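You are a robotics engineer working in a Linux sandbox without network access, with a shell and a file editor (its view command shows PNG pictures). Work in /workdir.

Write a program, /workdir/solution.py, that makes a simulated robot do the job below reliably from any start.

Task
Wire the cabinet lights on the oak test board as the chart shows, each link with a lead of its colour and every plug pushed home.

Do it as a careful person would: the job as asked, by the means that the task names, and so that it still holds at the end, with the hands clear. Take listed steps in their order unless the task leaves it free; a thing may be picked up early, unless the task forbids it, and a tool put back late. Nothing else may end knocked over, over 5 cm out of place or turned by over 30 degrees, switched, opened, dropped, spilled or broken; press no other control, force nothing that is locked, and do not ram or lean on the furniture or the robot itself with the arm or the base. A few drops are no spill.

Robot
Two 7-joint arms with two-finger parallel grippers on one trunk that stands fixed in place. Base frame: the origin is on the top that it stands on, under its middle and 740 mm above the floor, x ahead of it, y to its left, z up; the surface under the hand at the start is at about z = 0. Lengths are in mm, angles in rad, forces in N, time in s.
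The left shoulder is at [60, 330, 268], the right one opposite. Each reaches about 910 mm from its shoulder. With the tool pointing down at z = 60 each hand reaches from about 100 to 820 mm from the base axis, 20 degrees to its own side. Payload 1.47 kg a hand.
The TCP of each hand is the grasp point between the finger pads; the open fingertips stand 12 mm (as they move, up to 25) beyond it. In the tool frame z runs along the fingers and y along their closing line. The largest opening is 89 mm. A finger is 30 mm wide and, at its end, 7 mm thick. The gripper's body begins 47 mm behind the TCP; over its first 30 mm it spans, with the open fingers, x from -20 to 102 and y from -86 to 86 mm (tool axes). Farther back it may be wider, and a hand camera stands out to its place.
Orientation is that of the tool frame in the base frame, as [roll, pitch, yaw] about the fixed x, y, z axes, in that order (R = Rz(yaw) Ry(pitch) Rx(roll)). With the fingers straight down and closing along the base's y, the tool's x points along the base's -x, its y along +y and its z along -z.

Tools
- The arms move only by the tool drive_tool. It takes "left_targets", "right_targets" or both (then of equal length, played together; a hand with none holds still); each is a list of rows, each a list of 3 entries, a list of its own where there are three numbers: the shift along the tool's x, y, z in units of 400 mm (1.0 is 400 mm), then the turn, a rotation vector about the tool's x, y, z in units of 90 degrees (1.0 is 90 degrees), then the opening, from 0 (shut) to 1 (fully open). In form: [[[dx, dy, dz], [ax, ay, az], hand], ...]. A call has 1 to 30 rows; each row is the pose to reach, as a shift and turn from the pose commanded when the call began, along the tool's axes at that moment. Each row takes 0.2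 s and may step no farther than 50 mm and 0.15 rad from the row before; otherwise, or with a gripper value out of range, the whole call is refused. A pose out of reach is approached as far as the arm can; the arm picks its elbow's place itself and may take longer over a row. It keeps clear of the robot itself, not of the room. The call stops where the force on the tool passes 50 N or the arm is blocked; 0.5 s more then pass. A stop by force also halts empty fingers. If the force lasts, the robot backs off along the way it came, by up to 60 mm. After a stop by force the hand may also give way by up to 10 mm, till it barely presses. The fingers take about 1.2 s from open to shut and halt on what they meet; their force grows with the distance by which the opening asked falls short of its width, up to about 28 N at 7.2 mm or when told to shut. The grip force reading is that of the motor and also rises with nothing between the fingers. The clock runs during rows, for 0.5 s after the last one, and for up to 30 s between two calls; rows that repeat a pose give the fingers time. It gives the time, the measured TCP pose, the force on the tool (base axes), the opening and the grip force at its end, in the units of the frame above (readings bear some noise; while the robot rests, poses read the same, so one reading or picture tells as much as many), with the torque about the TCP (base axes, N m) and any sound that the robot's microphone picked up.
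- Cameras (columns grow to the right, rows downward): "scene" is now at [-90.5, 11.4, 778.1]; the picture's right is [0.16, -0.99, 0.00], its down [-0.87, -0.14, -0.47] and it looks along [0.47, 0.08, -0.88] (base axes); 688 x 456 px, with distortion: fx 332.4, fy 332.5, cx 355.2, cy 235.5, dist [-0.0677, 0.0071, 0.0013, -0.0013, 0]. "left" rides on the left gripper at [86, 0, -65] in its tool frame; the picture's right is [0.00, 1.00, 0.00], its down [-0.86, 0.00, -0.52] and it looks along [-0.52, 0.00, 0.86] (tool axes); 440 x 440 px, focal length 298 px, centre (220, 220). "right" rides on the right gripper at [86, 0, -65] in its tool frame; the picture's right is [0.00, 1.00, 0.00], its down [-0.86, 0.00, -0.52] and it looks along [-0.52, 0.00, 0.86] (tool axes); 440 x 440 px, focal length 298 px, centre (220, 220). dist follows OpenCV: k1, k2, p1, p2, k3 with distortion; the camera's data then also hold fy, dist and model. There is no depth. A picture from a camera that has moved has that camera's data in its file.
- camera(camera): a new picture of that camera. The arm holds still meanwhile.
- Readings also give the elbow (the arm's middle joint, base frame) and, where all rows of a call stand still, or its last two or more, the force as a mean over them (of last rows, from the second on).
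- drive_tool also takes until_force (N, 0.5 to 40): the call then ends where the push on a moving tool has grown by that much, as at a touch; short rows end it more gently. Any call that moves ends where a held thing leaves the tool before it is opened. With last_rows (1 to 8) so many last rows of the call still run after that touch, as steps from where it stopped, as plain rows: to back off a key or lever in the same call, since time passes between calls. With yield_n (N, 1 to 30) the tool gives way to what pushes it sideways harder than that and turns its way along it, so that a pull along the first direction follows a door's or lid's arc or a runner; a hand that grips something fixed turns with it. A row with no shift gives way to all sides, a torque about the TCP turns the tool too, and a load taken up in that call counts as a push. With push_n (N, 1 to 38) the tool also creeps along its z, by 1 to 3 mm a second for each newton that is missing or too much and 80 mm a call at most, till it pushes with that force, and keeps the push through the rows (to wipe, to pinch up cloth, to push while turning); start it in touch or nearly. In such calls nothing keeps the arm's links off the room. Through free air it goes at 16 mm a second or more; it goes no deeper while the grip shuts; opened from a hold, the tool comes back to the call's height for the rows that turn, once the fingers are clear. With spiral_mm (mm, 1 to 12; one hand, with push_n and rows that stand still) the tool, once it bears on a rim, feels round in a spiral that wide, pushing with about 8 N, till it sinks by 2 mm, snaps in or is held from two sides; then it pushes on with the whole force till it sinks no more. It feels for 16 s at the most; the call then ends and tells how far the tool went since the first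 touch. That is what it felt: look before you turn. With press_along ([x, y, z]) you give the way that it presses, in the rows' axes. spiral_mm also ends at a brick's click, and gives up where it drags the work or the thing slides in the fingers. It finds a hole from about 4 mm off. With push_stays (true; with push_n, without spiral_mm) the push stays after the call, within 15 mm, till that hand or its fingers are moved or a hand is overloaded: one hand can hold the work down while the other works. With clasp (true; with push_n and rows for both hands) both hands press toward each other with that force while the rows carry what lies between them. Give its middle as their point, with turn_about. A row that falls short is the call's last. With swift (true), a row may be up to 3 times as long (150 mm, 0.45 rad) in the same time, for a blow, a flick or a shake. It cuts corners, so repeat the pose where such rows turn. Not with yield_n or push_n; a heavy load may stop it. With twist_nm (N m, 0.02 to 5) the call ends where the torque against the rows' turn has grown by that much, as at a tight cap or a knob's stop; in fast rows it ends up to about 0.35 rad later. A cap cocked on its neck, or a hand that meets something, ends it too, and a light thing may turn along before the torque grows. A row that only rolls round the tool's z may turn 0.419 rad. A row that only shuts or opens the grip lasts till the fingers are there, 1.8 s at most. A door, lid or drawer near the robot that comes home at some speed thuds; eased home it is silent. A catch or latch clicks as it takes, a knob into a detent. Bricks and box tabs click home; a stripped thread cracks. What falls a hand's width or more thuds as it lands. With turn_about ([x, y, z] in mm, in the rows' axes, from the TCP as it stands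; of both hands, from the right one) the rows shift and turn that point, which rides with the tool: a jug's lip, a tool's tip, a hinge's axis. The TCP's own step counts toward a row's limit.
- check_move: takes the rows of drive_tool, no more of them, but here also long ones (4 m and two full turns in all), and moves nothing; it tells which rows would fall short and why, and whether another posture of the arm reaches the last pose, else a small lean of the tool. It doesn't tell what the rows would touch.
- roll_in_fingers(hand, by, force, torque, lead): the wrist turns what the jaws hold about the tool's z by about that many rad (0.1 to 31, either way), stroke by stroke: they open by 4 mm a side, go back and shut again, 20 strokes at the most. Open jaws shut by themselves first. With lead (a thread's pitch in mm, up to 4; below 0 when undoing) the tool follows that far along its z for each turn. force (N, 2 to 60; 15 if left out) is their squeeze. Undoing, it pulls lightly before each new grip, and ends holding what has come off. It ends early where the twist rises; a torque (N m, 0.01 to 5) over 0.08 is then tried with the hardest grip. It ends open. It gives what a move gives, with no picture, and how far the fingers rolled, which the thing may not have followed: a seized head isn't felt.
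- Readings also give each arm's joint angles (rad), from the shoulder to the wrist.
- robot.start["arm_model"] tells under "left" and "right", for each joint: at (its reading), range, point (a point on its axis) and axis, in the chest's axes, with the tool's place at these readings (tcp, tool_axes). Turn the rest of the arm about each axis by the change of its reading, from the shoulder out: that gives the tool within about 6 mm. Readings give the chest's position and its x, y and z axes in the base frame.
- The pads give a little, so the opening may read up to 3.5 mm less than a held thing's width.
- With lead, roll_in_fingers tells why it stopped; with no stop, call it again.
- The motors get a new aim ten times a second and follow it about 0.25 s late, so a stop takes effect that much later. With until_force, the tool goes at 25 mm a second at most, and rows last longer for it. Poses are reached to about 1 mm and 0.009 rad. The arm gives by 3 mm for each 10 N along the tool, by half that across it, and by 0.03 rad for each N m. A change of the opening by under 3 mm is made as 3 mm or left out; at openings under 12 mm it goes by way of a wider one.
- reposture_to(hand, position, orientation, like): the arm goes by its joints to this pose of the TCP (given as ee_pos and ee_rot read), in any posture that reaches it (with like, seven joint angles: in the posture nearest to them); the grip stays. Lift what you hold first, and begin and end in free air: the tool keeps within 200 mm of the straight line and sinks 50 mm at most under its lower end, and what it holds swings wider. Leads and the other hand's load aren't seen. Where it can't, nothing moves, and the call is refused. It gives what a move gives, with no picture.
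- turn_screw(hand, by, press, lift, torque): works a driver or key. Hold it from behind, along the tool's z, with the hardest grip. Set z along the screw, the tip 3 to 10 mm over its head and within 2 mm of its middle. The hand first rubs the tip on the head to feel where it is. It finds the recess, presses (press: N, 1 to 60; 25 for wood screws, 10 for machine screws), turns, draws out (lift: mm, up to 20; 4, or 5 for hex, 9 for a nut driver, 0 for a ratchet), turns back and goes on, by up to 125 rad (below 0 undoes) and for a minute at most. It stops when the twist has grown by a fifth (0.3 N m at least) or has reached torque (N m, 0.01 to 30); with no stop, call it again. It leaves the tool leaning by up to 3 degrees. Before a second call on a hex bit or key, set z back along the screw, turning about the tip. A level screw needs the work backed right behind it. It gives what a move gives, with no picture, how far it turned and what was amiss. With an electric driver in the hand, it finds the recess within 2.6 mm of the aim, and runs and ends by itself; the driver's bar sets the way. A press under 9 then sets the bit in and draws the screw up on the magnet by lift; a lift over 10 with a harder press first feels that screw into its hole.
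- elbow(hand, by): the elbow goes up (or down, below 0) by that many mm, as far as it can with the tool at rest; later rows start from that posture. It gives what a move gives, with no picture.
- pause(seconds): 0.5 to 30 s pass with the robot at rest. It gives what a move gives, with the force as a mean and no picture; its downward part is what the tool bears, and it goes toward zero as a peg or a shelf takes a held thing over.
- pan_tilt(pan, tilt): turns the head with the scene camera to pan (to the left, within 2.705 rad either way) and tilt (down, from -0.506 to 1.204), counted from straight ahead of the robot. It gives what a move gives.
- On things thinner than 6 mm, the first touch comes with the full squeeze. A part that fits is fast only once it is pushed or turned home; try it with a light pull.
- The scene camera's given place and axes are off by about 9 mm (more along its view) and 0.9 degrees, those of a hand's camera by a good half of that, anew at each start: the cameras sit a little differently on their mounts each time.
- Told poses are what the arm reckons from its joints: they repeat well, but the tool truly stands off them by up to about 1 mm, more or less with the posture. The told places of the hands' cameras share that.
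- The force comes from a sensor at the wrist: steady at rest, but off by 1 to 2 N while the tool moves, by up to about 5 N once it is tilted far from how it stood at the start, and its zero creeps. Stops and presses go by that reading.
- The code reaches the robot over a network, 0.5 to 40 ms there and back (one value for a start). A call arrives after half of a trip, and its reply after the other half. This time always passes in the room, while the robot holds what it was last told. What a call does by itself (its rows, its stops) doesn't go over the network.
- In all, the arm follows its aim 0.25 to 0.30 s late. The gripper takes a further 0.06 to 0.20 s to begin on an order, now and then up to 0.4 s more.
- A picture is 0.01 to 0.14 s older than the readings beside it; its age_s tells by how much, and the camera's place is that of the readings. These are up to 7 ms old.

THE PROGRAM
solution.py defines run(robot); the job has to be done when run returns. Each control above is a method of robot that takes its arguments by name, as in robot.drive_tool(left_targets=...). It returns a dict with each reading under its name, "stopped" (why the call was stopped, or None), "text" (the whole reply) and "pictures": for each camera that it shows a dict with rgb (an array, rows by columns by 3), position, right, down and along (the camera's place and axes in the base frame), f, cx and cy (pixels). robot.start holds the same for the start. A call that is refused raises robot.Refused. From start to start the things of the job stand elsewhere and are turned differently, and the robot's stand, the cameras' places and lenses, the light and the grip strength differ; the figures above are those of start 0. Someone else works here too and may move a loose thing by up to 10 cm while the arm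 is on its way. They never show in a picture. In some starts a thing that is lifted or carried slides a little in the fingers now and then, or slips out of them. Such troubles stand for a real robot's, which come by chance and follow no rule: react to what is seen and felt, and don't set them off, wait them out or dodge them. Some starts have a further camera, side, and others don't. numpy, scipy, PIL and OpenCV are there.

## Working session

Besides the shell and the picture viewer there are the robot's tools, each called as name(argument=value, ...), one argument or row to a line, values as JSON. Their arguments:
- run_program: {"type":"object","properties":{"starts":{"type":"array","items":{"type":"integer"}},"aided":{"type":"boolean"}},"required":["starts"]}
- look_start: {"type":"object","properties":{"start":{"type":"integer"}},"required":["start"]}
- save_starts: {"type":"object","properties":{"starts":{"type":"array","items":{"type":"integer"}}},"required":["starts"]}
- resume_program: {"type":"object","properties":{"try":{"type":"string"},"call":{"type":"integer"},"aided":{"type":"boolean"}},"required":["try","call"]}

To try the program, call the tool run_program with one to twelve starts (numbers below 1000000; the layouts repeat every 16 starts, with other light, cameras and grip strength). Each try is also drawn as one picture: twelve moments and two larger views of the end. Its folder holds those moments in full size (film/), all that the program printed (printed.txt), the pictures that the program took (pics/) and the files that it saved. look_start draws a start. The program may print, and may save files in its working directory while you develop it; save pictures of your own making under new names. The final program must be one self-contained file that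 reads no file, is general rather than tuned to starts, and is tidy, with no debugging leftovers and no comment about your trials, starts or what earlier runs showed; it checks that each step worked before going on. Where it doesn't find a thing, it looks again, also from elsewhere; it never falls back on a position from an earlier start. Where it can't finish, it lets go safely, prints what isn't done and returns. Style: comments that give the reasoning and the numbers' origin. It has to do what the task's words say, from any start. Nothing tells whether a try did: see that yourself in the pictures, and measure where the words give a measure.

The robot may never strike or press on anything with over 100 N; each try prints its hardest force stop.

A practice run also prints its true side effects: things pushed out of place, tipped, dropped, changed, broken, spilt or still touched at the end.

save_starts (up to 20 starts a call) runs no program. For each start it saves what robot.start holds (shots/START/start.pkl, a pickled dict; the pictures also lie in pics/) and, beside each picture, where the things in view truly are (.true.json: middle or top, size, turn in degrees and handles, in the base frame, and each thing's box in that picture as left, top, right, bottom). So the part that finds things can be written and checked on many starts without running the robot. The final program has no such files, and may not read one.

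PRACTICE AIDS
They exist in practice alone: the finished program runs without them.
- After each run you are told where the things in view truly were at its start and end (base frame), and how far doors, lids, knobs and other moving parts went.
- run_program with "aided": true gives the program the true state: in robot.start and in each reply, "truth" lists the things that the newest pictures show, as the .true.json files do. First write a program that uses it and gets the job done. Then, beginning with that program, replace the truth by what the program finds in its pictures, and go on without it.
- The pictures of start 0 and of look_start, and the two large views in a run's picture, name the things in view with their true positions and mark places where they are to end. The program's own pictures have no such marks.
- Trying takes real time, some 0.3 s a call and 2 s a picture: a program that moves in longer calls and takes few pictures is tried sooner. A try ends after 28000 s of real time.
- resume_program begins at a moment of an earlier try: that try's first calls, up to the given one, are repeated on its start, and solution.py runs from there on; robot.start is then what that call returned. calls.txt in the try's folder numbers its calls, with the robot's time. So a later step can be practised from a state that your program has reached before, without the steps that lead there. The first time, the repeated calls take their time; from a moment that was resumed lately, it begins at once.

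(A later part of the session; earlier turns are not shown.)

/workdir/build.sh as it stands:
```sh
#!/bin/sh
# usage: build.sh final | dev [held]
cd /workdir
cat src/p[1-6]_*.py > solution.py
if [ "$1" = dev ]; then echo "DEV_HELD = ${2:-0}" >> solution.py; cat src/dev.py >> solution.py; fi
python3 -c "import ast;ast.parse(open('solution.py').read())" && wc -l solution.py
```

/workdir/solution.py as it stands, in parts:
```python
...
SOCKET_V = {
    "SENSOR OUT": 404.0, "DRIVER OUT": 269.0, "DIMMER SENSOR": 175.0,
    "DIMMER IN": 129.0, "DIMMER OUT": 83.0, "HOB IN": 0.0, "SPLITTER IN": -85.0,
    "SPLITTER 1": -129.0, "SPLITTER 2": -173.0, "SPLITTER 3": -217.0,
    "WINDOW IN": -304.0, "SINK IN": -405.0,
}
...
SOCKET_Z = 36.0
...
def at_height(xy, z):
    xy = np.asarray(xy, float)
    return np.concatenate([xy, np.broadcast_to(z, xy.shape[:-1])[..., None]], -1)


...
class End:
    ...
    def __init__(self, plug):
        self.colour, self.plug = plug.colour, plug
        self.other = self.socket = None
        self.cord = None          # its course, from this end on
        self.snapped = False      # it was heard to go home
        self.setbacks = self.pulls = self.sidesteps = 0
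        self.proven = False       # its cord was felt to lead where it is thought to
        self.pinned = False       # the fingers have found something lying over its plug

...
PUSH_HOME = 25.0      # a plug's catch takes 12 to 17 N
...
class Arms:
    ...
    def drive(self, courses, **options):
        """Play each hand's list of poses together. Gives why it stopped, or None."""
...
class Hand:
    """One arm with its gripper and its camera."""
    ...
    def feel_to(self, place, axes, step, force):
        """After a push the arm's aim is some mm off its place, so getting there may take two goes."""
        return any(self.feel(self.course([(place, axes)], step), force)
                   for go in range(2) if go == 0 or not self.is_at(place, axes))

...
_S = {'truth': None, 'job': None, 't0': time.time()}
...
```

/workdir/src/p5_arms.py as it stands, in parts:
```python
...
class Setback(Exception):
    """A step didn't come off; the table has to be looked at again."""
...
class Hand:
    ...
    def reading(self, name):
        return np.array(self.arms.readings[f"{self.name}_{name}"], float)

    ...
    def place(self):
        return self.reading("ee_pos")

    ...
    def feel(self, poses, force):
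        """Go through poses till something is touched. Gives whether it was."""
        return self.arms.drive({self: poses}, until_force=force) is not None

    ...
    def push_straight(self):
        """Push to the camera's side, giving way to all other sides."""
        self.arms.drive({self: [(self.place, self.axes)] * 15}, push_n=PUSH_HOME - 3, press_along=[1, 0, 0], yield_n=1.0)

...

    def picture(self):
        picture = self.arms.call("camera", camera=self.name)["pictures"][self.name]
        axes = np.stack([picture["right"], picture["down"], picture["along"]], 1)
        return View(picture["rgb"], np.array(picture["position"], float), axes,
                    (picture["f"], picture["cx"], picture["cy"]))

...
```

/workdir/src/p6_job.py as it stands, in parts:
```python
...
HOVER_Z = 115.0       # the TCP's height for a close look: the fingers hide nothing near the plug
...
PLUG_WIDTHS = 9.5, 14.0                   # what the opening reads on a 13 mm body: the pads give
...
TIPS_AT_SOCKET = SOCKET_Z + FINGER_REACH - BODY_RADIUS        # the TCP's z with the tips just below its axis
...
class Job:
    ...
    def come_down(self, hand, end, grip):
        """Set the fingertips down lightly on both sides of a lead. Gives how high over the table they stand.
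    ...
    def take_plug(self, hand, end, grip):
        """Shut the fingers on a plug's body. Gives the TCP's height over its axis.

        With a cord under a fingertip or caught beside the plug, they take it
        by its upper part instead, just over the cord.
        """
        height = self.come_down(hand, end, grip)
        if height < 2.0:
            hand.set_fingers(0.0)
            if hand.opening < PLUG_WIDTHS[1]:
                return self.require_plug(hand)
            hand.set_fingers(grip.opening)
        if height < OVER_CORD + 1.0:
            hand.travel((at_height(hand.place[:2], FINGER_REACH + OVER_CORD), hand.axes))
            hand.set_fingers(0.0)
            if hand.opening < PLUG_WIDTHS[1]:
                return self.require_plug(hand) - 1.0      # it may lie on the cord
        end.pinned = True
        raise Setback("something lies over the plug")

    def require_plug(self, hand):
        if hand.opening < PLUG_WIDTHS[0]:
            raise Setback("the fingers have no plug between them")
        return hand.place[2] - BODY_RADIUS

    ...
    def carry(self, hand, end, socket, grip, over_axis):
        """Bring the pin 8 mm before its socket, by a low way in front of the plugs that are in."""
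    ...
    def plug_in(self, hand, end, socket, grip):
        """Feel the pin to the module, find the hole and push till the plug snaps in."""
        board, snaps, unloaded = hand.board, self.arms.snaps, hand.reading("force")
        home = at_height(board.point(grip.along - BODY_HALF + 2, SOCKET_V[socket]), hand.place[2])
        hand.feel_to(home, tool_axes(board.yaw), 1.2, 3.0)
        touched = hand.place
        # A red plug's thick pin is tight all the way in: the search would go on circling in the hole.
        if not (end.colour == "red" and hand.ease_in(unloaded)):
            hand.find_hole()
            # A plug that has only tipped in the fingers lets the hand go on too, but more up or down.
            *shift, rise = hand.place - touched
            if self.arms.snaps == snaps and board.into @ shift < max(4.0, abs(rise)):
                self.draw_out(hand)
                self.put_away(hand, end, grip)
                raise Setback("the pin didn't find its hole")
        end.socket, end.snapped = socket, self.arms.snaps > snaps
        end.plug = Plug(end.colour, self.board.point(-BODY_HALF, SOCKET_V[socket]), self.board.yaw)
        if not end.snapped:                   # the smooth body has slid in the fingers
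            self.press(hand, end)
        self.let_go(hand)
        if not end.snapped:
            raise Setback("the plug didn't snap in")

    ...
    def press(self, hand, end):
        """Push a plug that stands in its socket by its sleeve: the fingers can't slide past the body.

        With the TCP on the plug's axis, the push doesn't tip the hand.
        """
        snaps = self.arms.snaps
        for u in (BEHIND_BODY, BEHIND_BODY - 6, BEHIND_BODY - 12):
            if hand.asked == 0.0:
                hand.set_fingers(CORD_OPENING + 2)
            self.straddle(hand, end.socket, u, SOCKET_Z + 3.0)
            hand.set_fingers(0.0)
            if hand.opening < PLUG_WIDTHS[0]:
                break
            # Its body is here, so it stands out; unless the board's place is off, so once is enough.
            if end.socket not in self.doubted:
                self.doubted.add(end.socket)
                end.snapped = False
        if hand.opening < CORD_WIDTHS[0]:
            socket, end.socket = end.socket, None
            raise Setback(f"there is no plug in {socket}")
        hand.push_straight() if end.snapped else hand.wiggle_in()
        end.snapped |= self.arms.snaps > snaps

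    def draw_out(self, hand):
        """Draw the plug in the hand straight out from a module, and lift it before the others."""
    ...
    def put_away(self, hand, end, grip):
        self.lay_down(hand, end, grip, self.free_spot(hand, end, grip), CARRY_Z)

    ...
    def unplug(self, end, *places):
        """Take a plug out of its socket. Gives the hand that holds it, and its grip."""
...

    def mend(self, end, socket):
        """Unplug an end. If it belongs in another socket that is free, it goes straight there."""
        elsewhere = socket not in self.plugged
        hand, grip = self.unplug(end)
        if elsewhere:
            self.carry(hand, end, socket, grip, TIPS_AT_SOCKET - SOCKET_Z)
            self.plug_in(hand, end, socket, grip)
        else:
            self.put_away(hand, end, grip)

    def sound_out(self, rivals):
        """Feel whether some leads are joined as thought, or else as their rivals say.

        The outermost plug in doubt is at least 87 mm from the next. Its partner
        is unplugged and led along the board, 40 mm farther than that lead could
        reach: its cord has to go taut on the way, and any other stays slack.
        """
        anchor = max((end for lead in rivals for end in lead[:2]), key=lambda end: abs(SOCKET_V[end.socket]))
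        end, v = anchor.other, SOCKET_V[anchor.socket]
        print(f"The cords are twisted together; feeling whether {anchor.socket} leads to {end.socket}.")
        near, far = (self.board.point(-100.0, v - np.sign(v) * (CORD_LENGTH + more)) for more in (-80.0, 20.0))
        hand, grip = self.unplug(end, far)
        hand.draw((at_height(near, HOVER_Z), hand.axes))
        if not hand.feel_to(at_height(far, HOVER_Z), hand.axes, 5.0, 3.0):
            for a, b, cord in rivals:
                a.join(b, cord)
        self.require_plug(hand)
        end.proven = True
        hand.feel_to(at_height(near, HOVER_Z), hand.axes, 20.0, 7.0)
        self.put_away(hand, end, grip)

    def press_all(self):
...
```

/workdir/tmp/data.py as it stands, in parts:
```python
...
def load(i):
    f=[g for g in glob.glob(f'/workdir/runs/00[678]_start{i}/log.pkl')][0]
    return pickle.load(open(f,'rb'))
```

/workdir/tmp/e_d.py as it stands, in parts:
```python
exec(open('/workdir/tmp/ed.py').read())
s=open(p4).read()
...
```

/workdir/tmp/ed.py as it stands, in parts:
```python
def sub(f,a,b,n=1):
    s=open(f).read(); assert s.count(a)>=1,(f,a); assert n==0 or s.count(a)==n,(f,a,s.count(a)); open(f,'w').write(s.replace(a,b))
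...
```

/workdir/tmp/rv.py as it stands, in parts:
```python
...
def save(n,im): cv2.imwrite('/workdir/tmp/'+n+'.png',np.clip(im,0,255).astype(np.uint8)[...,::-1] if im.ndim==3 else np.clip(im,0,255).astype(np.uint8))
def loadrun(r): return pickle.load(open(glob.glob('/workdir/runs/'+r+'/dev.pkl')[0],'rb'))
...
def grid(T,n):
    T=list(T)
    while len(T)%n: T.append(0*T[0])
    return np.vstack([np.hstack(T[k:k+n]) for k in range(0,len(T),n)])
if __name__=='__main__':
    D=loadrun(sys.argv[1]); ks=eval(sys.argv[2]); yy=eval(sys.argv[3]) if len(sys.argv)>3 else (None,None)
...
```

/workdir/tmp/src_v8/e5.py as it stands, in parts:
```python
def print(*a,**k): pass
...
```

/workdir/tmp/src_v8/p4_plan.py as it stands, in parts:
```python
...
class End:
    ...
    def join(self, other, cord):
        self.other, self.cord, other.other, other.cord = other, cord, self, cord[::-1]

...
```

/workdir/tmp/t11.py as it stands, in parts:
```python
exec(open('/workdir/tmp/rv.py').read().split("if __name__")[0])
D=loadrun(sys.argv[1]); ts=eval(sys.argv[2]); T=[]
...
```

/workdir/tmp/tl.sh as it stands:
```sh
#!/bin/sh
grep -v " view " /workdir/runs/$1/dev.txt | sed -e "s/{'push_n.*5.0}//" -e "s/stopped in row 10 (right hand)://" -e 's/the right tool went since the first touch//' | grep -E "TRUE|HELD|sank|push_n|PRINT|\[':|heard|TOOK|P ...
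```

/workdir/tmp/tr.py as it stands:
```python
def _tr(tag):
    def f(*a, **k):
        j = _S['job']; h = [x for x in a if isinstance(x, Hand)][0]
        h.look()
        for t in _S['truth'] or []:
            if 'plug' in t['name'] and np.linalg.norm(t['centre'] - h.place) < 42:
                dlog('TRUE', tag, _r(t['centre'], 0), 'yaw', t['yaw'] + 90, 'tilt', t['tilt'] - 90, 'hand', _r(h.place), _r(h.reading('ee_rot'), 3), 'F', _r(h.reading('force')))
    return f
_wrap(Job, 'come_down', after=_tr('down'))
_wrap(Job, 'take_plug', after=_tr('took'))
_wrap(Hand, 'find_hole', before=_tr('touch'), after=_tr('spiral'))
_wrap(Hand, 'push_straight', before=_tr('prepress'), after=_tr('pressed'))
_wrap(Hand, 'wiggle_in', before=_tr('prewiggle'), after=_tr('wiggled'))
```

resume_program(
  try="044_start325",
  call=457,
  aided=true,
)

```text
start 325: the program ran to its end; ended at 780 s after 40 calls; force stops 0; side effects: none; picture: runs/046_start325/film.png
truly, at the start (base frame, mm): yellow lead middle [343.0, 307.0, 3.0]; yellow plug middle [440.0, 385.0, 7.0], turned -64.0 degrees; yellow plug middle [464.0, 329.0, 7.0], turned -66.0 degrees; red lead middle [261.0, 263.0, 4.0]; red plug middle [373.0, 215.0, 7.0], turned -120.0 degrees; red plug middle [341.0, 175.0, 7.0], turned -125.0 degrees; red lead middle [336.0, 74.0, 3.0]; red plug middle [441.0, 136.0, 7.0], turned -74.0 degrees; red plug middle [458.0, 78.0, 7.0], turned -74.0 degrees; black lead middle [266.0, -68.0, 3.0]; black plug middle [374.0, -8.0, 7.0], turned -75.0 degrees; black plug middle [389.0, -66.0, 7.0], turned -75.0 degrees; black lead middle [290.0, -160.0, 4.0]; black plug middle [411.0, -130.0, 7.0], turned -89.0 degrees; black plug middle [407.0, -189.0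, 6.0], turned -90.0 degrees; black lead middle [250.0, -233.0, 4.0]
truly, at the end (base frame, mm): yellow lead middle [373.0, 326.0, 19.0]; yellow plug middle [478.0, 440.0, 36.0], turned -90.0 degrees; yellow plug middle [478.0, 211.0, 36.0], turned -90.0 degrees; red lead middle [363.0, 233.0, 17.0]; red plug middle [476.0, 305.0, 36.0], turned -90.0 degrees; red plug middle [476.0, 165.0, 36.0], turned -90.0 degrees; red lead middle [365.0, 36.0, 19.0]; red plug middle [476.0, 119.0, 36.0], turned -90.0 degrees; red plug middle [476.0, -49.0, 36.0], turned -90.0 degrees; black lead middle [362.0, -28.0, 17.0]; black plug middle [478.0, 35.0, 36.0], turned -90.0 degrees; black plug middle [478.0, -93.0, 36.0], turned -90.0 degrees; black lead middle [360.0, -236.0, 16.0]; black plug middle [472.0, -181.0, 35.0], turned -93.0 degrees; black plug middle [478.0, -268.0, 36.0], turned -90.0 degrees; black lead middle [374.0, -253.0, 19.0]
Setback: SPLITTER 3: the plug didn't snap in.
Not done. Plugs not checked: SENSOR OUT, DRIVER OUT, DIMMER SENSOR, DIMMER IN, DIMMER OUT, HOB IN, SPLITTER IN, SPLITTER 1, SPLITTER 2, SPLITTER 3, WINDOW IN, SINK IN.
plugged 12 surveys 1 t 780 real 152
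```

```bash
cd /workdir && tmp/tl.sh 046_start325
```

```text
[  741] TRUE down [403.0, 57.0, 7.0] yaw 10.0 tilt -3 hand [391.6, 58.3, 25.2] [-3.141, 0.0, 0.117] F [0.7, -0.1, 1.1]
[  743] TOOK over 18.7 opening 12.7
[  743] TRUE took [402.0, 60.0, 7.0] yaw 10.0 tilt -2 hand [391.6, 58.4, 25.2] [-3.141, 0.0, 0.117] F [0.6, 0.1, 0.6]
[  760] TRUE touch [466.0, -181.0, 37.0] yaw 3.0 tilt -2 hand [455.6, -180.8, 55.1] [3.138, -0.002, 0.0] F [0.5, 0.5, 0.8]
[  760]   #30 10  r [463.7, -181.0, 55.6] F[0.2, 0.4, -0.2] op12.7 el [-307]  it sank and bears again, or is held from two sides [': [5.8, 0.0, 0.4]']
[  763] TRUE spiral [473.0, -181.0, 37.0] yaw 5.0 tilt -3 hand [463.7, -181.0, 55.6] [3.135, 0.044, 0.0] F [0.2, 0.4, -0.2]
[  766] TRUE prewiggle [472.0, -181.0, 35.0] yaw -2.0 tilt 2 hand [440.0, -181.1, 39.1] [-3.141, -0.002, 0.004] F [0.6, 0.9, 0.5]
[  766]   #36 30 {'push_n': 22.0, 'press_along': [1, 0, 0]} r [440.1, -181.0, 36.4] F[-22.0, 0.1, 8.0] op7.6 el [-305]  
[  773] TRUE wiggled [472.0, -181.0, 34.0] yaw -7.0 tilt 6 hand [440.1, -181.0, 36.4] [3.134, 0.016, 0.008] F [-22.0, 0.1, 8.0]
[  780] PRINT Setback: SPLITTER 3: the plug didn't snap in.
[  780] PRINT Not done. Plugs not checked: SENSOR OUT, DRIVER OUT, DIMMER SENSOR, DIMMER IN, DIMMER OUT, HOB IN, SPLITTER IN, SPLITTER 1, SPLITTER 2, SPLITTER 3, WINDOW IN, SINK IN.
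```

```bash
cd /workdir && python3 - <<'EOF'
import pickle
D=pickle.load(open('runs/046_start325/dev.pkl','rb'))
for t in D['views'][-1]['truth']: print(t)
print(len(D['views']))
EOF
cat > tmp/t12.py <<'EOF'
exec(open('/workdir/tmp/rv.py').read().split("if __name__")[0])
D=loadrun(sys.argv[1]); T=[]
for k in eval(sys.argv[2]):
    d=D['views'][k]; im=cv2.resize(d['rgb'][170:400,105:335],(500,500),interpolation=cv2.INTER_CUBIC).astype(np.float32); im=255*(np.clip(im,0,255)/255)**0.6
    cv2.putText(im,'t%d'%d['t'],(5,20),0,0.6,(0,0,255),2); T.append(im)
save('a',grid(T,3))
EOF
python3 tmp/t12.py 046_start325 '[-6,-5,-4,-3,-2,-1]'
```

```text
{'name': 'yellow lead', 'centre': [373.0, 326.0, 19.0], 'corners': [[328.0, 288.0, 9.0], [454.0, 211.0, 36.0], [454.0, 440.0, 36.0], [325.0, 361.0, 4.0]], 'top_z': 36.0}
{'name': 'yellow plug', 'centre': [478.0, 440.0, 36.0], 'size': [13.0, 13.0, 52.0], 'yaw': -90.0, 'tilt': 90, 'foot_top_z': [29.0, 43.0]}
{'name': 'yellow plug', 'centre': [478.0, 211.0, 36.0], 'size': [13.0, 13.0, 52.0], 'yaw': -90.0, 'tilt': 90, 'foot_top_z': [29.0, 43.0]}
{'name': 'red lead', 'centre': [363.0, 233.0, 17.0], 'corners': [[292.0, 208.0, 5.0], [454.0, 165.0, 36.0], [454.0, 305.0, 35.0], [297.0, 259.0, 2.0]], 'top_z': 36.0}
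{'name': 'red plug', 'centre': [476.0, 305.0, 36.0], 'size': [13.0, 13.0, 48.0], 'yaw': -90.0, 'tilt': 91, 'foot_top_z': [27.0, 44.0]}
{'name': 'red plug', 'centre': [476.0, 165.0, 36.0], 'size': [13.0, 13.0, 48.0], 'yaw': -90.0, 'tilt': 90, 'foot_top_z': [29.0, 43.0]}
{'name': 'red lead', 'centre': [365.0, 36.0, 19.0], 'corners': [[301.0, 8.0, 6.0], [454.0, -49.0, 36.0], [454.0, 119.0, 36.0], [301.0, 63.0, 3.0]], 'top_z': 36.0}
{'name': 'red plug', 'centre': [476.0, 119.0, 36.0], 'size': [13.0, 13.0, 48.0], 'yaw': -90.0, 'tilt': 90, 'foot_top_z': [29.0, 43.0]}
{'name': 'red plug', 'centre': [476.0, -49.0, 36.0], 'size': [13.0, 13.0, 48.0], 'yaw': -90.0, 'tilt': 90, 'foot_top_z': [28.0, 44.0]}
{'name': 'black lead', 'centre': [362.0, -28.0, 17.0], 'corners': [[294.0, -55.0, 3.0], [454.0, -93.0, 36.0], [454.0, 35.0, 36.0], [295.0, -7.0, 2.0]], 'top_z': 36.0}
{'name': 'black plug', 'centre': [478.0, 35.0, 36.0], 'size': [13.0, 13.0, 52.0], 'yaw': -90.0, 'tilt': 90, 'foot_top_z': [29.0, 43.0]}
{'name': 'black plug', 'centre': [478.0, -93.0, 36.0], 'size': [13.0, 13.0, 52.0], 'yaw': -90.0, 'tilt': 90, 'foot_top_z': [28.0, 45.0]}
{'name': 'black lead', 'centre': [359.0, -234.0, 16.0], 'corners': [[292.0, -272.0, 3.0], [454.0, -268.0, 36.0], [449.0, -181.0, 31.0], [290.0, -224.0, 2.0]], 'top_z': 36.0}
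{'name': 'black plug', 'centre': [472.0, -181.0, 34.0], 'size': [13.0, 13.0, 52.0], 'yaw': -97.0, 'tilt': 96, 'foot_top_z': [22.0, 46.0]}
{'name': 'black plug', 'centre': [478.0, -268.0, 36.0], 'size': [13.0, 13.0, 52.0], 'yaw': -90.0, 'tilt': 90, 'foot_top_z': [29.0, 43.0]}
{'name': 'black lead', 'centre': [374.0, -253.0, 20.0], 'corners': [[325.0, -288.0, 13.0], [454.0, -370.0, 36.0], [454.0, -137.0, 36.0], [351.0, -196.0, 10.0]], 'top_z': 36.0}
10
```

View /workdir/tmp/a.png

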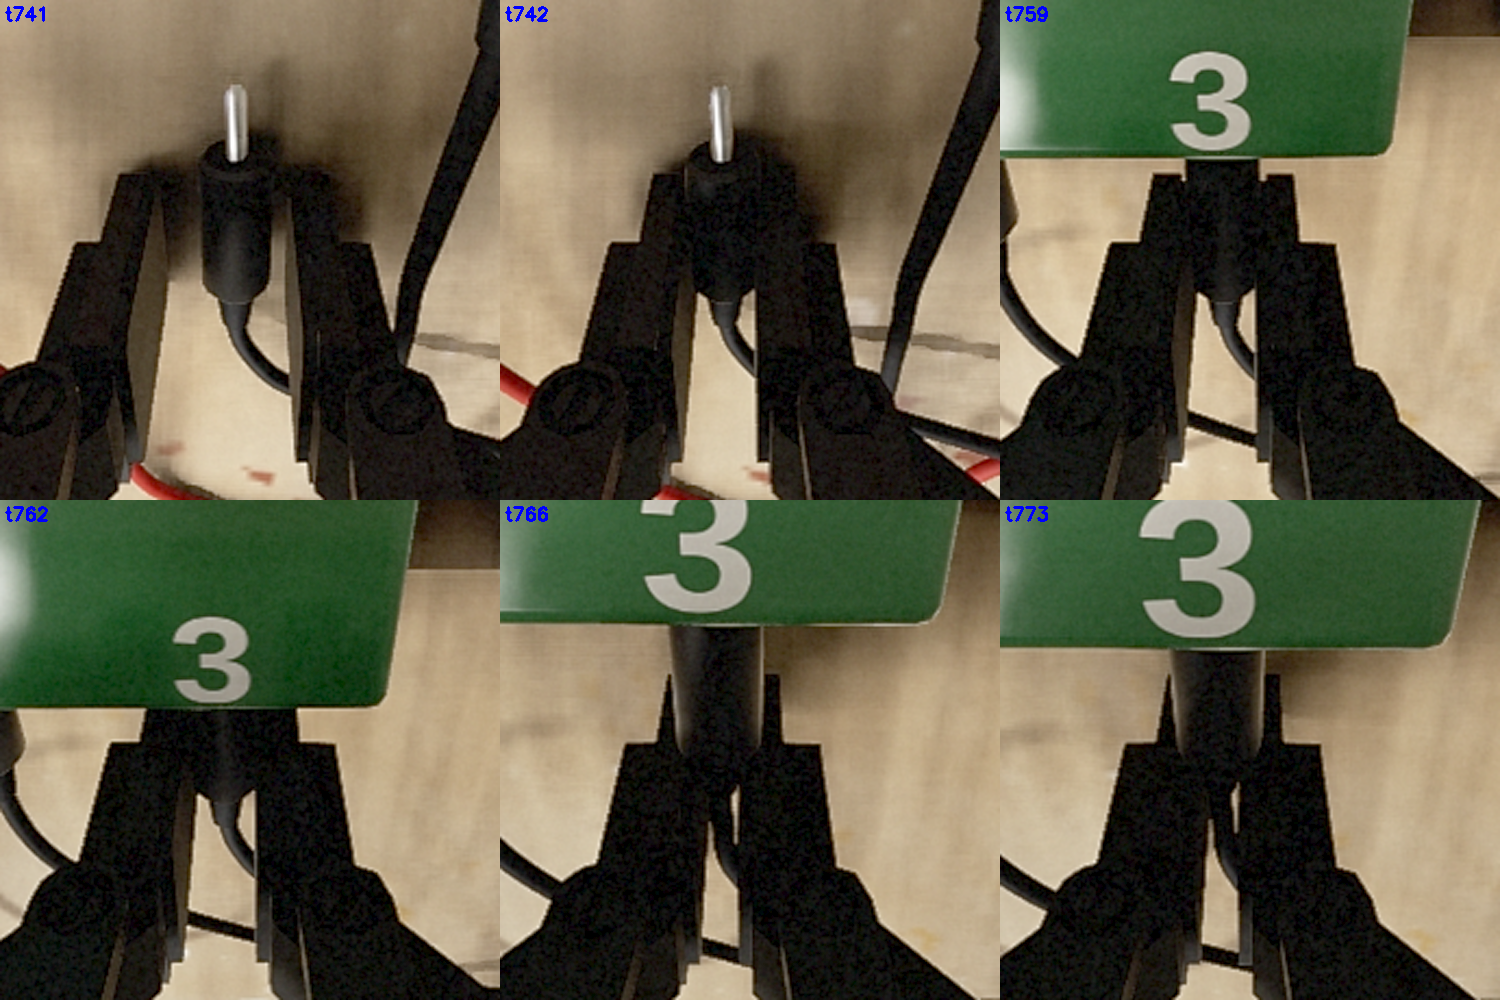

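```bash
cd /workdir && python3 tmp/mkres.py 1 044_start325:19 && cat tmp/tr.py >> solution.py && cat >> solution.py <<'EOF'
def _wig(h):
    _tr('pre')(h)
    sn = h.arms.snaps
    h.arms.drive({h: [(h.place, h.axes)] * 8}, push_n=PUSH_HOME - 3, press_along=[1, 0, 0]); _tr('EXP 0')(h)
    for k in range(7):
        if h.arms.snaps > sn: break
        h.arms.drive({h: [(h.place + [0, 0, 1.0], h.axes)] * 4}, push_n=PUSH_HOME - 3, press_along=[1, 0, 0]); _tr('EXP up')(h)
Hand.wiggle_in = _wig
EOF
```

```text
2005 solution.py
044_start325:19 708.2 
[  708] MOVE b11 -> SPLITTER 3 call 457
```

resume_program(
  try="044_start325",
  call=457,
  aided=true,
)

```text
start 325: the program ran to its end; ended at 783 s after 54 calls; force stops 0; side effects: none; picture: runs/047_start325/film.png
truly, at the start (base frame, mm): yellow lead middle [343.0, 307.0, 3.0]; yellow plug middle [440.0, 385.0, 7.0], turned -64.0 degrees; yellow plug middle [464.0, 329.0, 7.0], turned -66.0 degrees; red lead middle [261.0, 263.0, 4.0]; red plug middle [373.0, 215.0, 7.0], turned -120.0 degrees; red plug middle [341.0, 175.0, 7.0], turned -125.0 degrees; red lead middle [336.0, 74.0, 3.0]; red plug middle [441.0, 136.0, 7.0], turned -74.0 degrees; red plug middle [458.0, 78.0, 7.0], turned -74.0 degrees; black lead middle [266.0, -68.0, 3.0]; black plug middle [374.0, -8.0, 7.0], turned -75.0 degrees; black plug middle [389.0, -66.0, 7.0], turned -75.0 degrees; black lead middle [290.0, -160.0, 4.0]; black plug middle [411.0, -130.0, 7.0], turned -89.0 degrees; black plug middle [407.0, -189.0, 6.0], turned -90.0 degrees; black lead middle [250.0, -233.0, 4.0]
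truly, at the end (base frame, mm): yellow lead middle [373.0, 326.0, 19.0]; yellow plug middle [478.0, 440.0, 36.0], turned -90.0 degrees; yellow plug middle [478.0, 211.0, 36.0], turned -90.0 degrees; red lead middle [363.0, 233.0, 17.0]; red plug middle [476.0, 305.0, 36.0], turned -90.0 degrees; red plug middle [476.0, 165.0, 36.0], turned -90.0 degrees; red lead middle [365.0, 36.0, 19.0]; red plug middle [476.0, 119.0, 36.0], turned -90.0 degrees; red plug middle [476.0, -49.0, 36.0], turned -90.0 degrees; black lead middle [362.0, -28.0, 17.0]; black plug middle [478.0, 35.0, 36.0], turned -90.0 degrees; black plug middle [478.0, -93.0, 36.0], turned -90.0 degrees; black lead middle [363.0, -233.0, 17.0]; black plug middle [478.0, -181.0, 36.0], turned -90.0 degrees; black plug middle [478.0, -268.0, 36.0], turned -90.0 degrees; black lead middle [374.0, -253.0, 20.0]
Not done. Plugs not checked: SENSOR OUT, DRIVER OUT, DIMMER SENSOR, DIMMER IN, DIMMER OUT, HOB IN, SPLITTER IN, SPLITTER 1, SPLITTER 2, SPLITTER 3, WINDOW IN, SINK IN.
plugged 12 surveys 1 t 783 real 168
```

```bash
cd /workdir && tmp/tl.sh 047_start325
```

```text
[  741] TRUE down [403.0, 57.0, 7.0] yaw 10.0 tilt -3 hand [392.5, 58.2, 25.2] [3.142, 0.0, 0.104] F [0.7, 0.3, 0.8]
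[  742] TOOK over 18.7 opening 12.7
[  742] TRUE took [402.0, 59.0, 7.0] yaw 10.0 tilt -3 hand [392.4, 58.2, 25.2] [3.142, 0.0, 0.104] F [0.7, 0.0, 0.7]
[  759] TRUE touch [465.0, -181.0, 36.0] yaw 4.0 tilt -3 hand [454.6, -181.1, 53.8] [3.138, 0.002, 0.002] F [0.5, -0.1, 0.7]
[  759]   #30 10  r [464.3, -181.3, 55.2] F[-0.3, -0.1, 0.3] op12.5 el [-306]  it sank and bears again, or is held from two sides [': [9.7, -0.1, 1.3]']
[  762] TRUE spiral [473.0, -181.0, 37.0] yaw 5.0 tilt -3 hand [464.3, -181.3, 55.2] [3.136, 0.044, 0.007] F [-0.3, -0.1, 0.3]
[  766] TRUE pre [472.0, -181.0, 35.0] yaw -2.0 tilt 2 hand [439.6, -181.0, 39.1] [-3.14, 0.003, -0.002] F [-1.0, 0.6, 0.7]
[  766]   #36 8 {'push_n': 22.0, 'press_along': [1, 0, 0]} r [439.8, -180.9, 36.3] F[-23.3, -0.6, 7.5] op7.1 el [-305]  
[  768] TRUE EXP 0 [472.0, -181.0, 34.0] yaw -6.0 tilt 6 hand [439.8, -180.9, 36.3] [3.137, 0.019, 0.005] F [-23.3, -0.6, 7.5]
[  768]   #38 4 {'push_n': 22.0, 'press_along': [1, 0, 0]} r [439.9, -180.9, 36.4] F[-21.9, 0.1, 4.8] op7.1 el [-305]  
[  769] TRUE EXP up [472.0, -181.0, 34.0] yaw -6.0 tilt 6 hand [439.9, -180.9, 36.4] [3.137, 0.021, 0.005] F [-21.9, 0.1, 4.8]
[  769]   #40 4 {'push_n': 22.0, 'press_along': [1, 0, 0]} r [439.9, -180.9, 36.6] F[-22.6, -0.2, 3.6] op7.1 el [-305]  
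[  770] TRUE EXP up [472.0, -181.0, 34.0] yaw -6.0 tilt 6 hand [439.9, -180.9, 36.6] [3.136, 0.024, 0.004] F [-22.6, -0.2, 3.6]
[  770]   #42 4 {'push_n': 22.0, 'press_along': [1, 0, 0]} r [439.9, -180.9, 36.8] F[-22.3, -0.1, 3.3] op7.1 el [-305]  
[  772] TRUE EXP up [472.0, -181.0, 34.0] yaw -6.0 tilt 5 hand [439.9, -180.9, 36.8] [3.136, 0.024, 0.004] F [-22.3, -0.1, 3.3]
[  772]   #44 4 {'push_n': 22.0, 'press_along': [1, 0, 0]} r [439.7, -180.9, 37.1] F[-21.6, 0.2, 1.5] op7.1 el [-305]  
[  773] TRUE EXP up [472.0, -181.0, 34.0] yaw -6.0 tilt 5 hand [439.7, -180.9, 37.1] [3.136, 0.026, 0.005] F [-21.6, 0.2, 1.5]
[  773]   #46 4 {'push_n': 22.0, 'press_along': [1, 0, 0]} r [439.9, -181.1, 38.0] F[-22.0, 1.5, -0.3] op7.1 el [-305]  
[  774] TRUE EXP up [472.0, -181.0, 34.0] yaw -4.0 tilt 4 hand [439.9, -181.1, 38.0] [3.136, 0.03, 0.006] F [-22.0, 1.5, -0.3]
[  774]   #48 4 {'push_n': 22.0, 'press_along': [1, 0, 0]} r [440.4, -181.0, 38.3] F[-21.2, 0.5, 0.1] op7.1 el [-305]  
[  776] TRUE EXP up [472.0, -181.0, 35.0] yaw -4.0 tilt 3 hand [440.4, -181.0, 38.3] [3.136, 0.03, 0.005] F [-21.2, 0.5, 0.1]
[  776]   #50 4 {'push_n': 22.0, 'press_along': [1, 0, 0]} r [446.0, -180.9, 40.6] F[-21.6, -0.3, 1.7] op7.6 el [-306]  ['heard: snap']
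[  777] TRUE EXP up [478.0, -181.0, 36.0] yaw 0.0 tilt 0 hand [446.0, -180.9, 40.6] [3.136, 0.024, 0.004] F [-21.6, -0.3, 1.7]
[  783] PLUGGED SPLITTER 3 right
[  783] PRINT Not done. Plugs not checked: SENSOR OUT, DRIVER OUT, DIMMER SENSOR, DIMMER IN, DIMMER OUT, HOB IN, SPLITTER IN, SPLITTER 1, SPLITTER 2, SPLITTER 3, WINDOW IN, SINK IN.
```

```bash
cd /workdir && cp tmp/src_v8/p5_arms.py tmp/src_v8/p6_job.py src/ && python3 - <<'EOF'
exec(open('/workdir/tmp/ed.py').read())
sub(p5,'''    def picture(self):''','''    def lift_in(self):
        """Keep pushing, and rise till it snaps or pulls the hand down: a plug that droops by 0.05 rad jams."""
        snaps = self.arms.snaps
        for _ in range(8):
            if self.arms.snaps > snaps or self.reading("force")[2] < -4.0:
                break
            self.arms.drive({self: [(self.place + [0, 0, 1.0], self.axes)] * 4}, push_n=PUSH_HOME - 3,
                            press_along=[1, 0, 0])

    def picture(self):''')
sub(p6,'''        hand.push_straight()
        end.snapped |=''','''        hand.push_straight()
        if not end.snapped and self.arms.snaps == snaps:
            hand.lift_in()
        end.snapped |=''')
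sub(p6,'''        by its upper part instead, just over the cord.
        """
        height = self.come_down(hand, end, grip)
        if height < 2.0:''','''        by its upper part instead, just over the cord. So they do after a miss:
        a springy cord can hold a plug's tail up, and the table then presses it level.
        """
        height = self.come_down(hand, end, grip)
        if height < 2.0 and not end.missed:''')
sub(p6,'''            if hand.opening < PLUG_WIDTHS[1]:
                return self.require_plug(hand) - 1.0      # it may lie on the cord
''','''            if hand.opening < PLUG_WIDTHS[1]:
                if end.missed:
                    hand.feel([(hand.place - [0, 0, z], hand.axes) for z in np.arange(1.0, 10)], 15.0)
                return self.require_plug(hand) - 1.0 * (height > 2.0)     # it may lie on the cord
''')
sub(p6,'''        touched = hand.place
''','''        touched, end.missed = hand.place, True
''')
sub(p6,'''        if not end.snapped:
            raise Setback("the plug didn't snap in")
''','''        if not end.snapped:
            raise Setback("the plug didn't snap in")
        end.missed = False
''')
sub(p4,'''        self.setbacks = self.pulls''','''        self.missed = False       # the last try at its socket failed
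        self.setbacks = self.pulls''')
EOF
sed -i "/wiggle_in/d" tmp/tr.py; echo "_wrap(Hand, 'lift_in', after=_tr('lifted'))" >> tmp/tr.py
python3 tmp/mkres.py 4 044_start325:19 && cat tmp/tr.py >> solution.py && cat >> solution.py <<'EOF'
_li = Hand.lift_in
def _li2(h):
    if _S.get('once'): _li(h)
    _S['once'] = 1
Hand.lift_in = _li2
_sf = Hand.set_fingers
def _sf2(h, o):
    _sf(h, o)
    if o == 0 and h.place[2] < 33: _tr('shut')(h)
Hand.set_fingers = _sf2
EOF
```

```text
2014 solution.py
044_start325:19 708.2 
[  708] MOVE b11 -> SPLITTER 3 call 457
```

resume_program(
  try="044_start325",
  call=457,
  aided=true,
)

```text
start 325: the program ran to its end; ended at 852 s after 92 calls; force stops 0; side effects: none; picture: runs/048_start325/film.png
truly, at the start (base frame, mm): yellow lead middle [343.0, 307.0, 3.0]; yellow plug middle [440.0, 385.0, 7.0], turned -64.0 degrees; yellow plug middle [464.0, 329.0, 7.0], turned -66.0 degrees; red lead middle [261.0, 263.0, 4.0]; red plug middle [373.0, 215.0, 7.0], turned -120.0 degrees; red plug middle [341.0, 175.0, 7.0], turned -125.0 degrees; red lead middle [336.0, 74.0, 3.0]; red plug middle [441.0, 136.0, 7.0], turned -74.0 degrees; red plug middle [458.0, 78.0, 7.0], turned -74.0 degrees; black lead middle [266.0, -68.0, 3.0]; black plug middle [374.0, -8.0, 7.0], turned -75.0 degrees; black plug middle [389.0, -66.0, 7.0], turned -75.0 degrees; black lead middle [290.0, -160.0, 4.0]; black plug middle [411.0, -130.0, 7.0], turned -89.0 degrees; black plug middle [407.0, -189.0, 6.0], turned -90.0 degrees; black lead middle [250.0, -233.0, 4.0]
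truly, at the end (base frame, mm): yellow lead middle [373.0, 326.0, 19.0]; yellow plug middle [478.0, 440.0, 36.0], turned -90.0 degrees; yellow plug middle [478.0, 211.0, 36.0], turned -90.0 degrees; red lead middle [363.0, 233.0, 17.0]; red plug middle [476.0, 305.0, 36.0], turned -90.0 degrees; red plug middle [476.0, 165.0, 36.0], turned -90.0 degrees; red lead middle [365.0, 36.0, 19.0]; red plug middle [476.0, 119.0, 36.0], turned -90.0 degrees; red plug middle [476.0, -49.0, 36.0], turned -90.0 degrees; black lead middle [362.0, -28.0, 17.0]; black plug middle [478.0, 35.0, 36.0], turned -90.0 degrees; black plug middle [478.0, -93.0, 36.0], turned -90.0 degrees; black lead middle [362.0, -230.0, 16.0]; black plug middle [478.0, -181.0, 36.0], turned -90.0 degrees; black plug middle [478.0, -268.0, 36.0], turned -90.0 degrees; black lead middle [374.0, -253.0, 19.0]
Setback: SPLITTER 3: the plug didn't snap in.
The plug in SPLITTER 3 is not home.
Not done. Plugs not checked: SENSOR OUT, DRIVER OUT, DIMMER SENSOR, DIMMER IN, DIMMER OUT, HOB IN, SPLITTER IN, SPLITTER 1, SPLITTER 2, SPLITTER 3, WINDOW IN, SINK IN.
plugged 12 surveys 4 t 852 real 326
```

```bash
cd /workdir && tmp/tl.sh 048_start325; grep "15.0}" runs/048_start325/dev.txt
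```

```text
[  740] TRUE down [403.0, 57.0, 7.0] yaw 10.0 tilt -3 hand [391.0, 58.1, 25.2] [-3.14, 0.003, 0.113] F [0.8, -0.1, 0.7]
[  742] TRUE shut [402.0, 59.0, 7.0] yaw 11.0 tilt -3 hand [391.0, 58.0, 25.3] [-3.14, 0.003, 0.113] F [0.7, -0.2, 0.9]
[  742] TOOK over 18.8 opening 12.7
[  742] TRUE took [402.0, 59.0, 7.0] yaw 11.0 tilt -3 hand [391.0, 58.0, 25.3] [-3.14, 0.003, 0.113] F [0.7, -0.2, 0.9]
[  759] TRUE touch [467.0, -181.0, 38.0] yaw 4.0 tilt -3 hand [455.7, -181.0, 55.5] [-3.14, 0.0, 0.0] F [-0.1, 0.3, 0.7]
[  759]   #31 10  r [462.0, -180.8, 55.5] F[-0.1, 0.3, 0.0] op12.7 el [-305]  it sank and bears again, or is held from two sides [': [4.4, 0.4, 0.0]']
[  765] TRUE spiral [472.0, -181.0, 37.0] yaw 5.0 tilt -4 hand [462.0, -180.8, 55.5] [3.133, 0.045, -0.009] F [-0.1, 0.3, 0.0]
[  769] TRUE prepress [472.0, -181.0, 35.0] yaw -3.0 tilt 2 hand [439.6, -180.6, 39.8] [3.14, 0.0, 0.007] F [-0.1, 0.7, 0.6]
[  769]   #37 15 {'push_n': 22.0, 'press_along': [1, 0, 0], 'yield_n': 1.0} r [439.9, -180.6, 38.7] F[-21.6, 0.3, 0.7] op7.6 el [-305]  
[  772] TRUE pressed [472.0, -181.0, 34.0] yaw -6.0 tilt 4 hand [439.9, -180.6, 38.7] [3.131, 0.028, 0.007] F [-21.6, 0.3, 0.7]
[  779] PRINT Setback: SPLITTER 3: the plug didn't snap in.
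[  781] PRINT The plug in SPLITTER 3 is not home.
[  813] TRUE down [415.0, -197.0, 8.0] yaw -8.0 tilt -10 hand [403.3, -192.6, 25.4] [3.141, -0.004, -0.207] F [0.4, -0.2, 1.2]
[  815] TRUE shut [416.0, -195.0, 8.0] yaw -8.0 tilt -9 hand [403.2, -192.9, 29.4] [-3.14, -0.005, -0.206] F [0.6, -0.1, 0.8]
[  817] TOOK over 22.8 opening 12.0
[  817] TRUE took [416.0, -195.0, 8.0] yaw -8.0 tilt -9 hand [403.3, -192.6, 29.3] [3.14, -0.009, -0.21] F [1.3, -0.5, 1.9]
[  824] TRUE touch [464.0, -182.0, 36.0] yaw 3.0 tilt -7 hand [451.6, -181.8, 57.6] [-3.14, 0.004, 0.0] F [0.4, 0.0, 0.4]
[  824]   #72 10  r [458.4, -181.5, 61.9] F[-0.5, -0.2, 0.4] op12.0 el [-308]  it sank and bears again, or is held from two sides [': [6.4, 0.0, 4.7]']
[  829] TRUE spiral [470.0, -181.0, 40.0] yaw 5.0 tilt -10 hand [458.4, -181.5, 61.9] [-3.14, 0.059, 0.011] F [-0.5, -0.2, 0.4]
[  837] TRUE prepress [469.0, -181.0, 35.0] yaw -1.0 tilt 3 hand [433.9, -181.2, 38.6] [-3.136, 0.0, -0.006] F [0.4, 0.0, 0.7]
[  837]   #81 15 {'push_n': 22.0, 'press_along': [1, 0, 0], 'yield_n': 1.0} r [436.6, -180.8, 37.0] F[-19.9, 0.0, 1.5] op6.9 el [-304]  
[  840] TRUE pressed [471.0, -181.0, 34.0] yaw -3.0 tilt 6 hand [436.6, -180.8, 37.0] [3.135, 0.035, 0.0] F [-19.9, 0.0, 1.5]
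[  840]   #83 4 {'push_n': 22.0, 'press_along': [1, 0, 0]} r [436.6, -180.8, 37.2] F[-23.1, -0.4, 1.1] op6.9 el [-304]  
[  842]   #84 4 {'push_n': 22.0, 'press_along': [1, 0, 0]} r [437.0, -180.8, 38.1] F[-23.0, -0.5, 0.7] op6.9 el [-305]  
[  843]   #85 4 {'push_n': 22.0, 'press_along': [1, 0, 0]} r [443.5, -180.6, 41.4] F[-19.6, -0.5, 3.1] op6.9 el [-306]  ['heard: snap']
[  844] TRUE lifted [478.0, -181.0, 36.0] yaw 0.0 tilt 0 hand [443.5, -180.6, 41.4] [3.136, 0.03, 0.0] F [-19.6, -0.5, 3.1]
[  850] PLUGGED SPLITTER 3 right
[  852] PRINT Not done. Plugs not checked: SENSOR OUT, DRIVER OUT, DIMMER SENSOR, DIMMER IN, DIMMER OUT, HOB IN, SPLITTER IN, SPLITTER 1, SPLITTER 2, SPLITTER 3, WINDOW IN, SINK IN.
[  815]   #67 9 {'until_force': 15.0} r [403.3, -192.6, 29.3] F[1.3, -0.5, 1.9] op12.0 el [-308] stopped in row 8 (right hand): touch 
```

```bash
cd /workdir && cp tmp/src_v8/p4_plan.py tmp/src_v8/p6_job.py src/ && python3 - <<'EOF'
exec(open('/workdir/tmp/ed.py').read())
sub(p6,'''        hand.push_straight()
        end.snapped |=''','''        hand.push_straight()
        if not end.snapped and self.arms.snaps == snaps:
            hand.lift_in()
        end.snapped |=''')
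sub(p6,'''        elsewhere = socket not in self.plugged
        hand, grip = self.unplug(end)
        if elsewhere:
            self.carry(hand, end, socket, grip, TIPS_AT_SOCKET - SOCKET_Z)
            self.plug_in(hand, end, socket, grip)
        else:
            self.put_away(hand, end, grip)
''','''        elsewhere = socket not in self.plugged
        hand, grip = self.unplug(end)
        if elsewhere:
            self.plug_back(hand, end, socket, grip)
        else:
            self.put_away(hand, end, grip)
''')
sub(p6,'''    def mend(self''','''    def plug_back(self, hand, end, socket, grip):
        self.carry(hand, end, socket, grip, TIPS_AT_SOCKET - SOCKET_Z)
        self.plug_in(hand, end, socket, grip)

    def mend(self''')
sub(p6,'''        end, v = anchor.other, SOCKET_V[anchor.socket]
        print(f"The cords are twisted together; feeling whether {anchor.socket} leads to {end.socket}.")
''','''        end, socket, v = anchor.other, anchor.other.socket, SOCKET_V[anchor.socket]
        print(f"The cords are twisted together; feeling whether {anchor.socket} leads to {socket}.")
''')
sub(p6,'''        if not hand.feel_to(at_height(far, HOVER_Z), hand.axes, 5.0, 3.0):
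            for a, b, cord in rivals:
                a.join(b, cord)
        self.require_plug(hand)
        end.proven = True
        hand.feel_to(at_height(near, HOVER_Z), hand.axes, 20.0, 7.0)
        self.put_away(hand, end, grip)
''','''        taut = hand.feel_to(at_height(far, HOVER_Z), hand.axes, 5.0, 3.0)
        self.require_plug(hand)
        end.proven = True
        hand.feel_to(at_height(near, HOVER_Z), hand.axes, 20.0, 7.0)
        if taut:
            self.plug_back(hand, end, socket, grip)
        else:
            for a, b, cord in rivals:
                a.join(b, cord)
            self.put_away(hand, end, grip)
''')
EOF
python3 tmp/mkres.py 7 044_start325:19 && cat >> solution.py <<'EOF'
_rl = rival_leads
def rival_leads(views, ends):
    by = {e.socket: e for e in ends}
    k = _S.get('forced', 0)
    if k < 3:
        want = [(("WINDOW IN", "SPLITTER 1"), ("HOB IN", "SPLITTER 3")), (("SINK IN", "SPLITTER 3"), ("WINDOW IN", "SPLITTER 2")), (("DRIVER OUT", "DIMMER OUT"), ("DIMMER IN", "SPLITTER IN"))][k]
        if want[0][0] in by and _S.get('fs') != len(_STATES):
            _S['forced'] = k + 1; _S['fs'] = len(_STATES)
            return [(by[a], by[b], by[a].cord) for a, b in want]
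    return _rl(views, ends)
EOF
for d in runs/044_*; do grep -A1 "HOVER\|5.0, 3.0" /dev/null; t=$(grep FORCED $d/dev.txt | tr -d '[]' | awk '{print $1}'); awk -F'[][]' -v t=$t '$2+0>=t' $d/dev.txt | grep -m1 -B1 "until_force': 3.0" | cut -c1-130 | sed 's/{.*}//' | tr '\n' ' '; echo; done
```

```text
2015 solution.py
044_start325:19 708.2 
[  708] MOVE b11 -> SPLITTER 3 call 457
[  658]   #419 5  r [388.3, -58.4, 115.4] F[-0.3, 0.0, -0.8] op12.0 el [-295]   [  662]   #420 20  r [387.5, -0.9, 114.5] F[-0.1, -1.7, -0.7] op12.0 el [-283] stopped in row 14 (right hand): 
[  684]   #438 12  r [389.4, -58.1, 115.5] F[0.1, -0.3, -0.5] op11.9 el [-291]   [  694]   #439 21  r [389.9, 3.6, 114.8] F[0.4, -2.5, -1.0] op11.9 el [-264] stopped in row 15 (right hand): t 
[  654]   #407 12  r [389.6, -58.1, 114.4] F[0.7, 0.3, -0.2] op12.0 el [-294]   [  664]   #408 21  r [389.7, 3.8, 114.1] F[1.3, -1.9, -1.0] op12.0 el [-274] stopped in row 15 (right hand): t 
[  576]   #333 9  r [388.1, -155.1, 115.2] F[0.0, 0.5, 0.0] op12.7 el [-310]   [  584]   #334 20  r [388.7, -226.1, 114.7] F[0.5, 2.9, -0.8] op12.7 el [-317] stopped in row 17 (right hand): 
[  678]   #448 12  r [389.5, 42.7, 115.2] F[1.0, -0.5, 0.4] op12.0 el [-264]   [  688]   #449 20  r [390.4, 102.0, 114.0] F[1.0, -2.7, -0.3] op12.0 el [-235] stopped in row 14 (right hand): 
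[  522]   #299 12  r [388.3, -7.9, 116.3] F[-0.1, -0.6, -0.3] op12.1 el [-273]   [  532]   #300 20  r [389.1, 51.0, 115.1] F[0.0, -2.5, -0.8] op12.1 el [-246] stopped in row 14 (right hand):  
[  606]   #385 9  l [388.3, 44.9, 115.5] F[0.2, 0.3, -0.5] op12.7 el [290]   [  614]   #386 20  l [388.2, -23.4, 114.2] F[0.6, 2.5, -0.6] op12.7 el [267] stopped in row 16 (left hand): to 
[  679]   #424 12  r [388.6, -57.5, 115.9] F[-0.2, 0.5, 0.1] op12.8 el [-295]   [  689]   #425 20  r [388.4, -0.0, 113.7] F[0.1, -1.6, -0.3] op12.8 el [-279] stopped in row 14 (right hand):  
[  648]   #429 5  r [337.8, -158.7, 116.3] F[0.1, 0.7, 0.4] op12.4 el [-333]   [  652]   #430 20  r [338.2, -101.4, 115.2] F[0.3, -1.3, 0.2] op12.4 el [-316] stopped in row 14 (right hand): 
[  715]   #450 12  r [337.4, -58.2, 115.3] F[0.4, -0.3, -0.2] op12.0 el [-302]   [  724]   #451 21  r [337.3, 2.5, 114.5] F[0.9, -2.6, -0.8] op12.0 el [-284] stopped in row 15 (right hand): t 
[  467]   #287 5  l [388.0, -9.9, 115.6] F[0.2, -0.2, 0.1] op12.4 el [273]   [  471]   #288 20  l [389.0, 48.2, 115.0] F[0.7, -2.1, -0.1] op12.4 el [292] stopped in row 14 (left hand): to 
[  730]   #481 9  l [389.3, -5.0, 115.3] F[0.1, 0.2, -0.2] op12.0 el [270]   [  738]   #482 21  l [389.8, -73.1, 114.8] F[0.3, 2.2, -0.5] op12.0 el [238] stopped in row 17 (left hand): to 
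```

resume_program(
  try="044_start325",
  call=457,
)

```text
start 325: the program ran to its end; ended at 934 s after 101 calls; force stops 0; side effects: none; picture: runs/049_start325/film.png
truly, at the start (base frame, mm): yellow lead middle [343.0, 307.0, 3.0]; yellow plug middle [440.0, 385.0, 7.0], turned -64.0 degrees; yellow plug middle [464.0, 329.0, 7.0], turned -66.0 degrees; red lead middle [261.0, 263.0, 4.0]; red plug middle [373.0, 215.0, 7.0], turned -120.0 degrees; red plug middle [341.0, 175.0, 7.0], turned -125.0 degrees; red lead middle [336.0, 74.0, 3.0]; red plug middle [441.0, 136.0, 7.0], turned -74.0 degrees; red plug middle [458.0, 78.0, 7.0], turned -74.0 degrees; black lead middle [266.0, -68.0, 3.0]; black plug middle [374.0, -8.0, 7.0], turned -75.0 degrees; black plug middle [389.0, -66.0, 7.0], turned -75.0 degrees; black lead middle [290.0, -160.0, 4.0]; black plug middle [411.0, -130.0, 7.0], turned -89.0 degrees; black plug middle [407.0, -189.0, 6.0], turned -90.0 degrees; black lead middle [250.0, -233.0, 4.0]
truly, at the end (base frame, mm): yellow lead middle [373.0, 327.0, 19.0]; yellow plug middle [478.0, 440.0, 36.0], turned -90.0 degrees; yellow plug middle [478.0, 211.0, 36.0], turned -90.0 degrees; red lead middle [366.0, 244.0, 14.0]; red plug middle [475.0, 304.0, 36.0], turned -87.0 degrees; red plug middle [475.0, 165.0, 36.0], turned -90.0 degrees; red lead middle [365.0, 36.0, 19.0]; red plug middle [476.0, 119.0, 36.0], turned -90.0 degrees; red plug middle [476.0, -49.0, 36.0], turned -90.0 degrees; black lead middle [362.0, -28.0, 17.0]; black plug middle [478.0, 35.0, 36.0], turned -90.0 degrees; black plug middle [478.0, -93.0, 36.0], turned -90.0 degrees; black lead middle [365.0, -238.0, 17.0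]; black plug middle [478.0, -181.0, 36.0], turned -90.0 degrees; black plug middle [478.0, -268.0, 36.0], turned -90.0 degrees; black lead middle [377.0, -255.0, 19.0]
The cords are twisted together; feeling whether WINDOW IN leads to SPLITTER 3.
The cords are twisted together; feeling whether SINK IN leads to SPLITTER 2.
The cords are twisted together; feeling whether DRIVER OUT leads to DIMMER IN.
All links are plugged as the chart shows.
plugged 12 surveys 6 t 934 real 451
```

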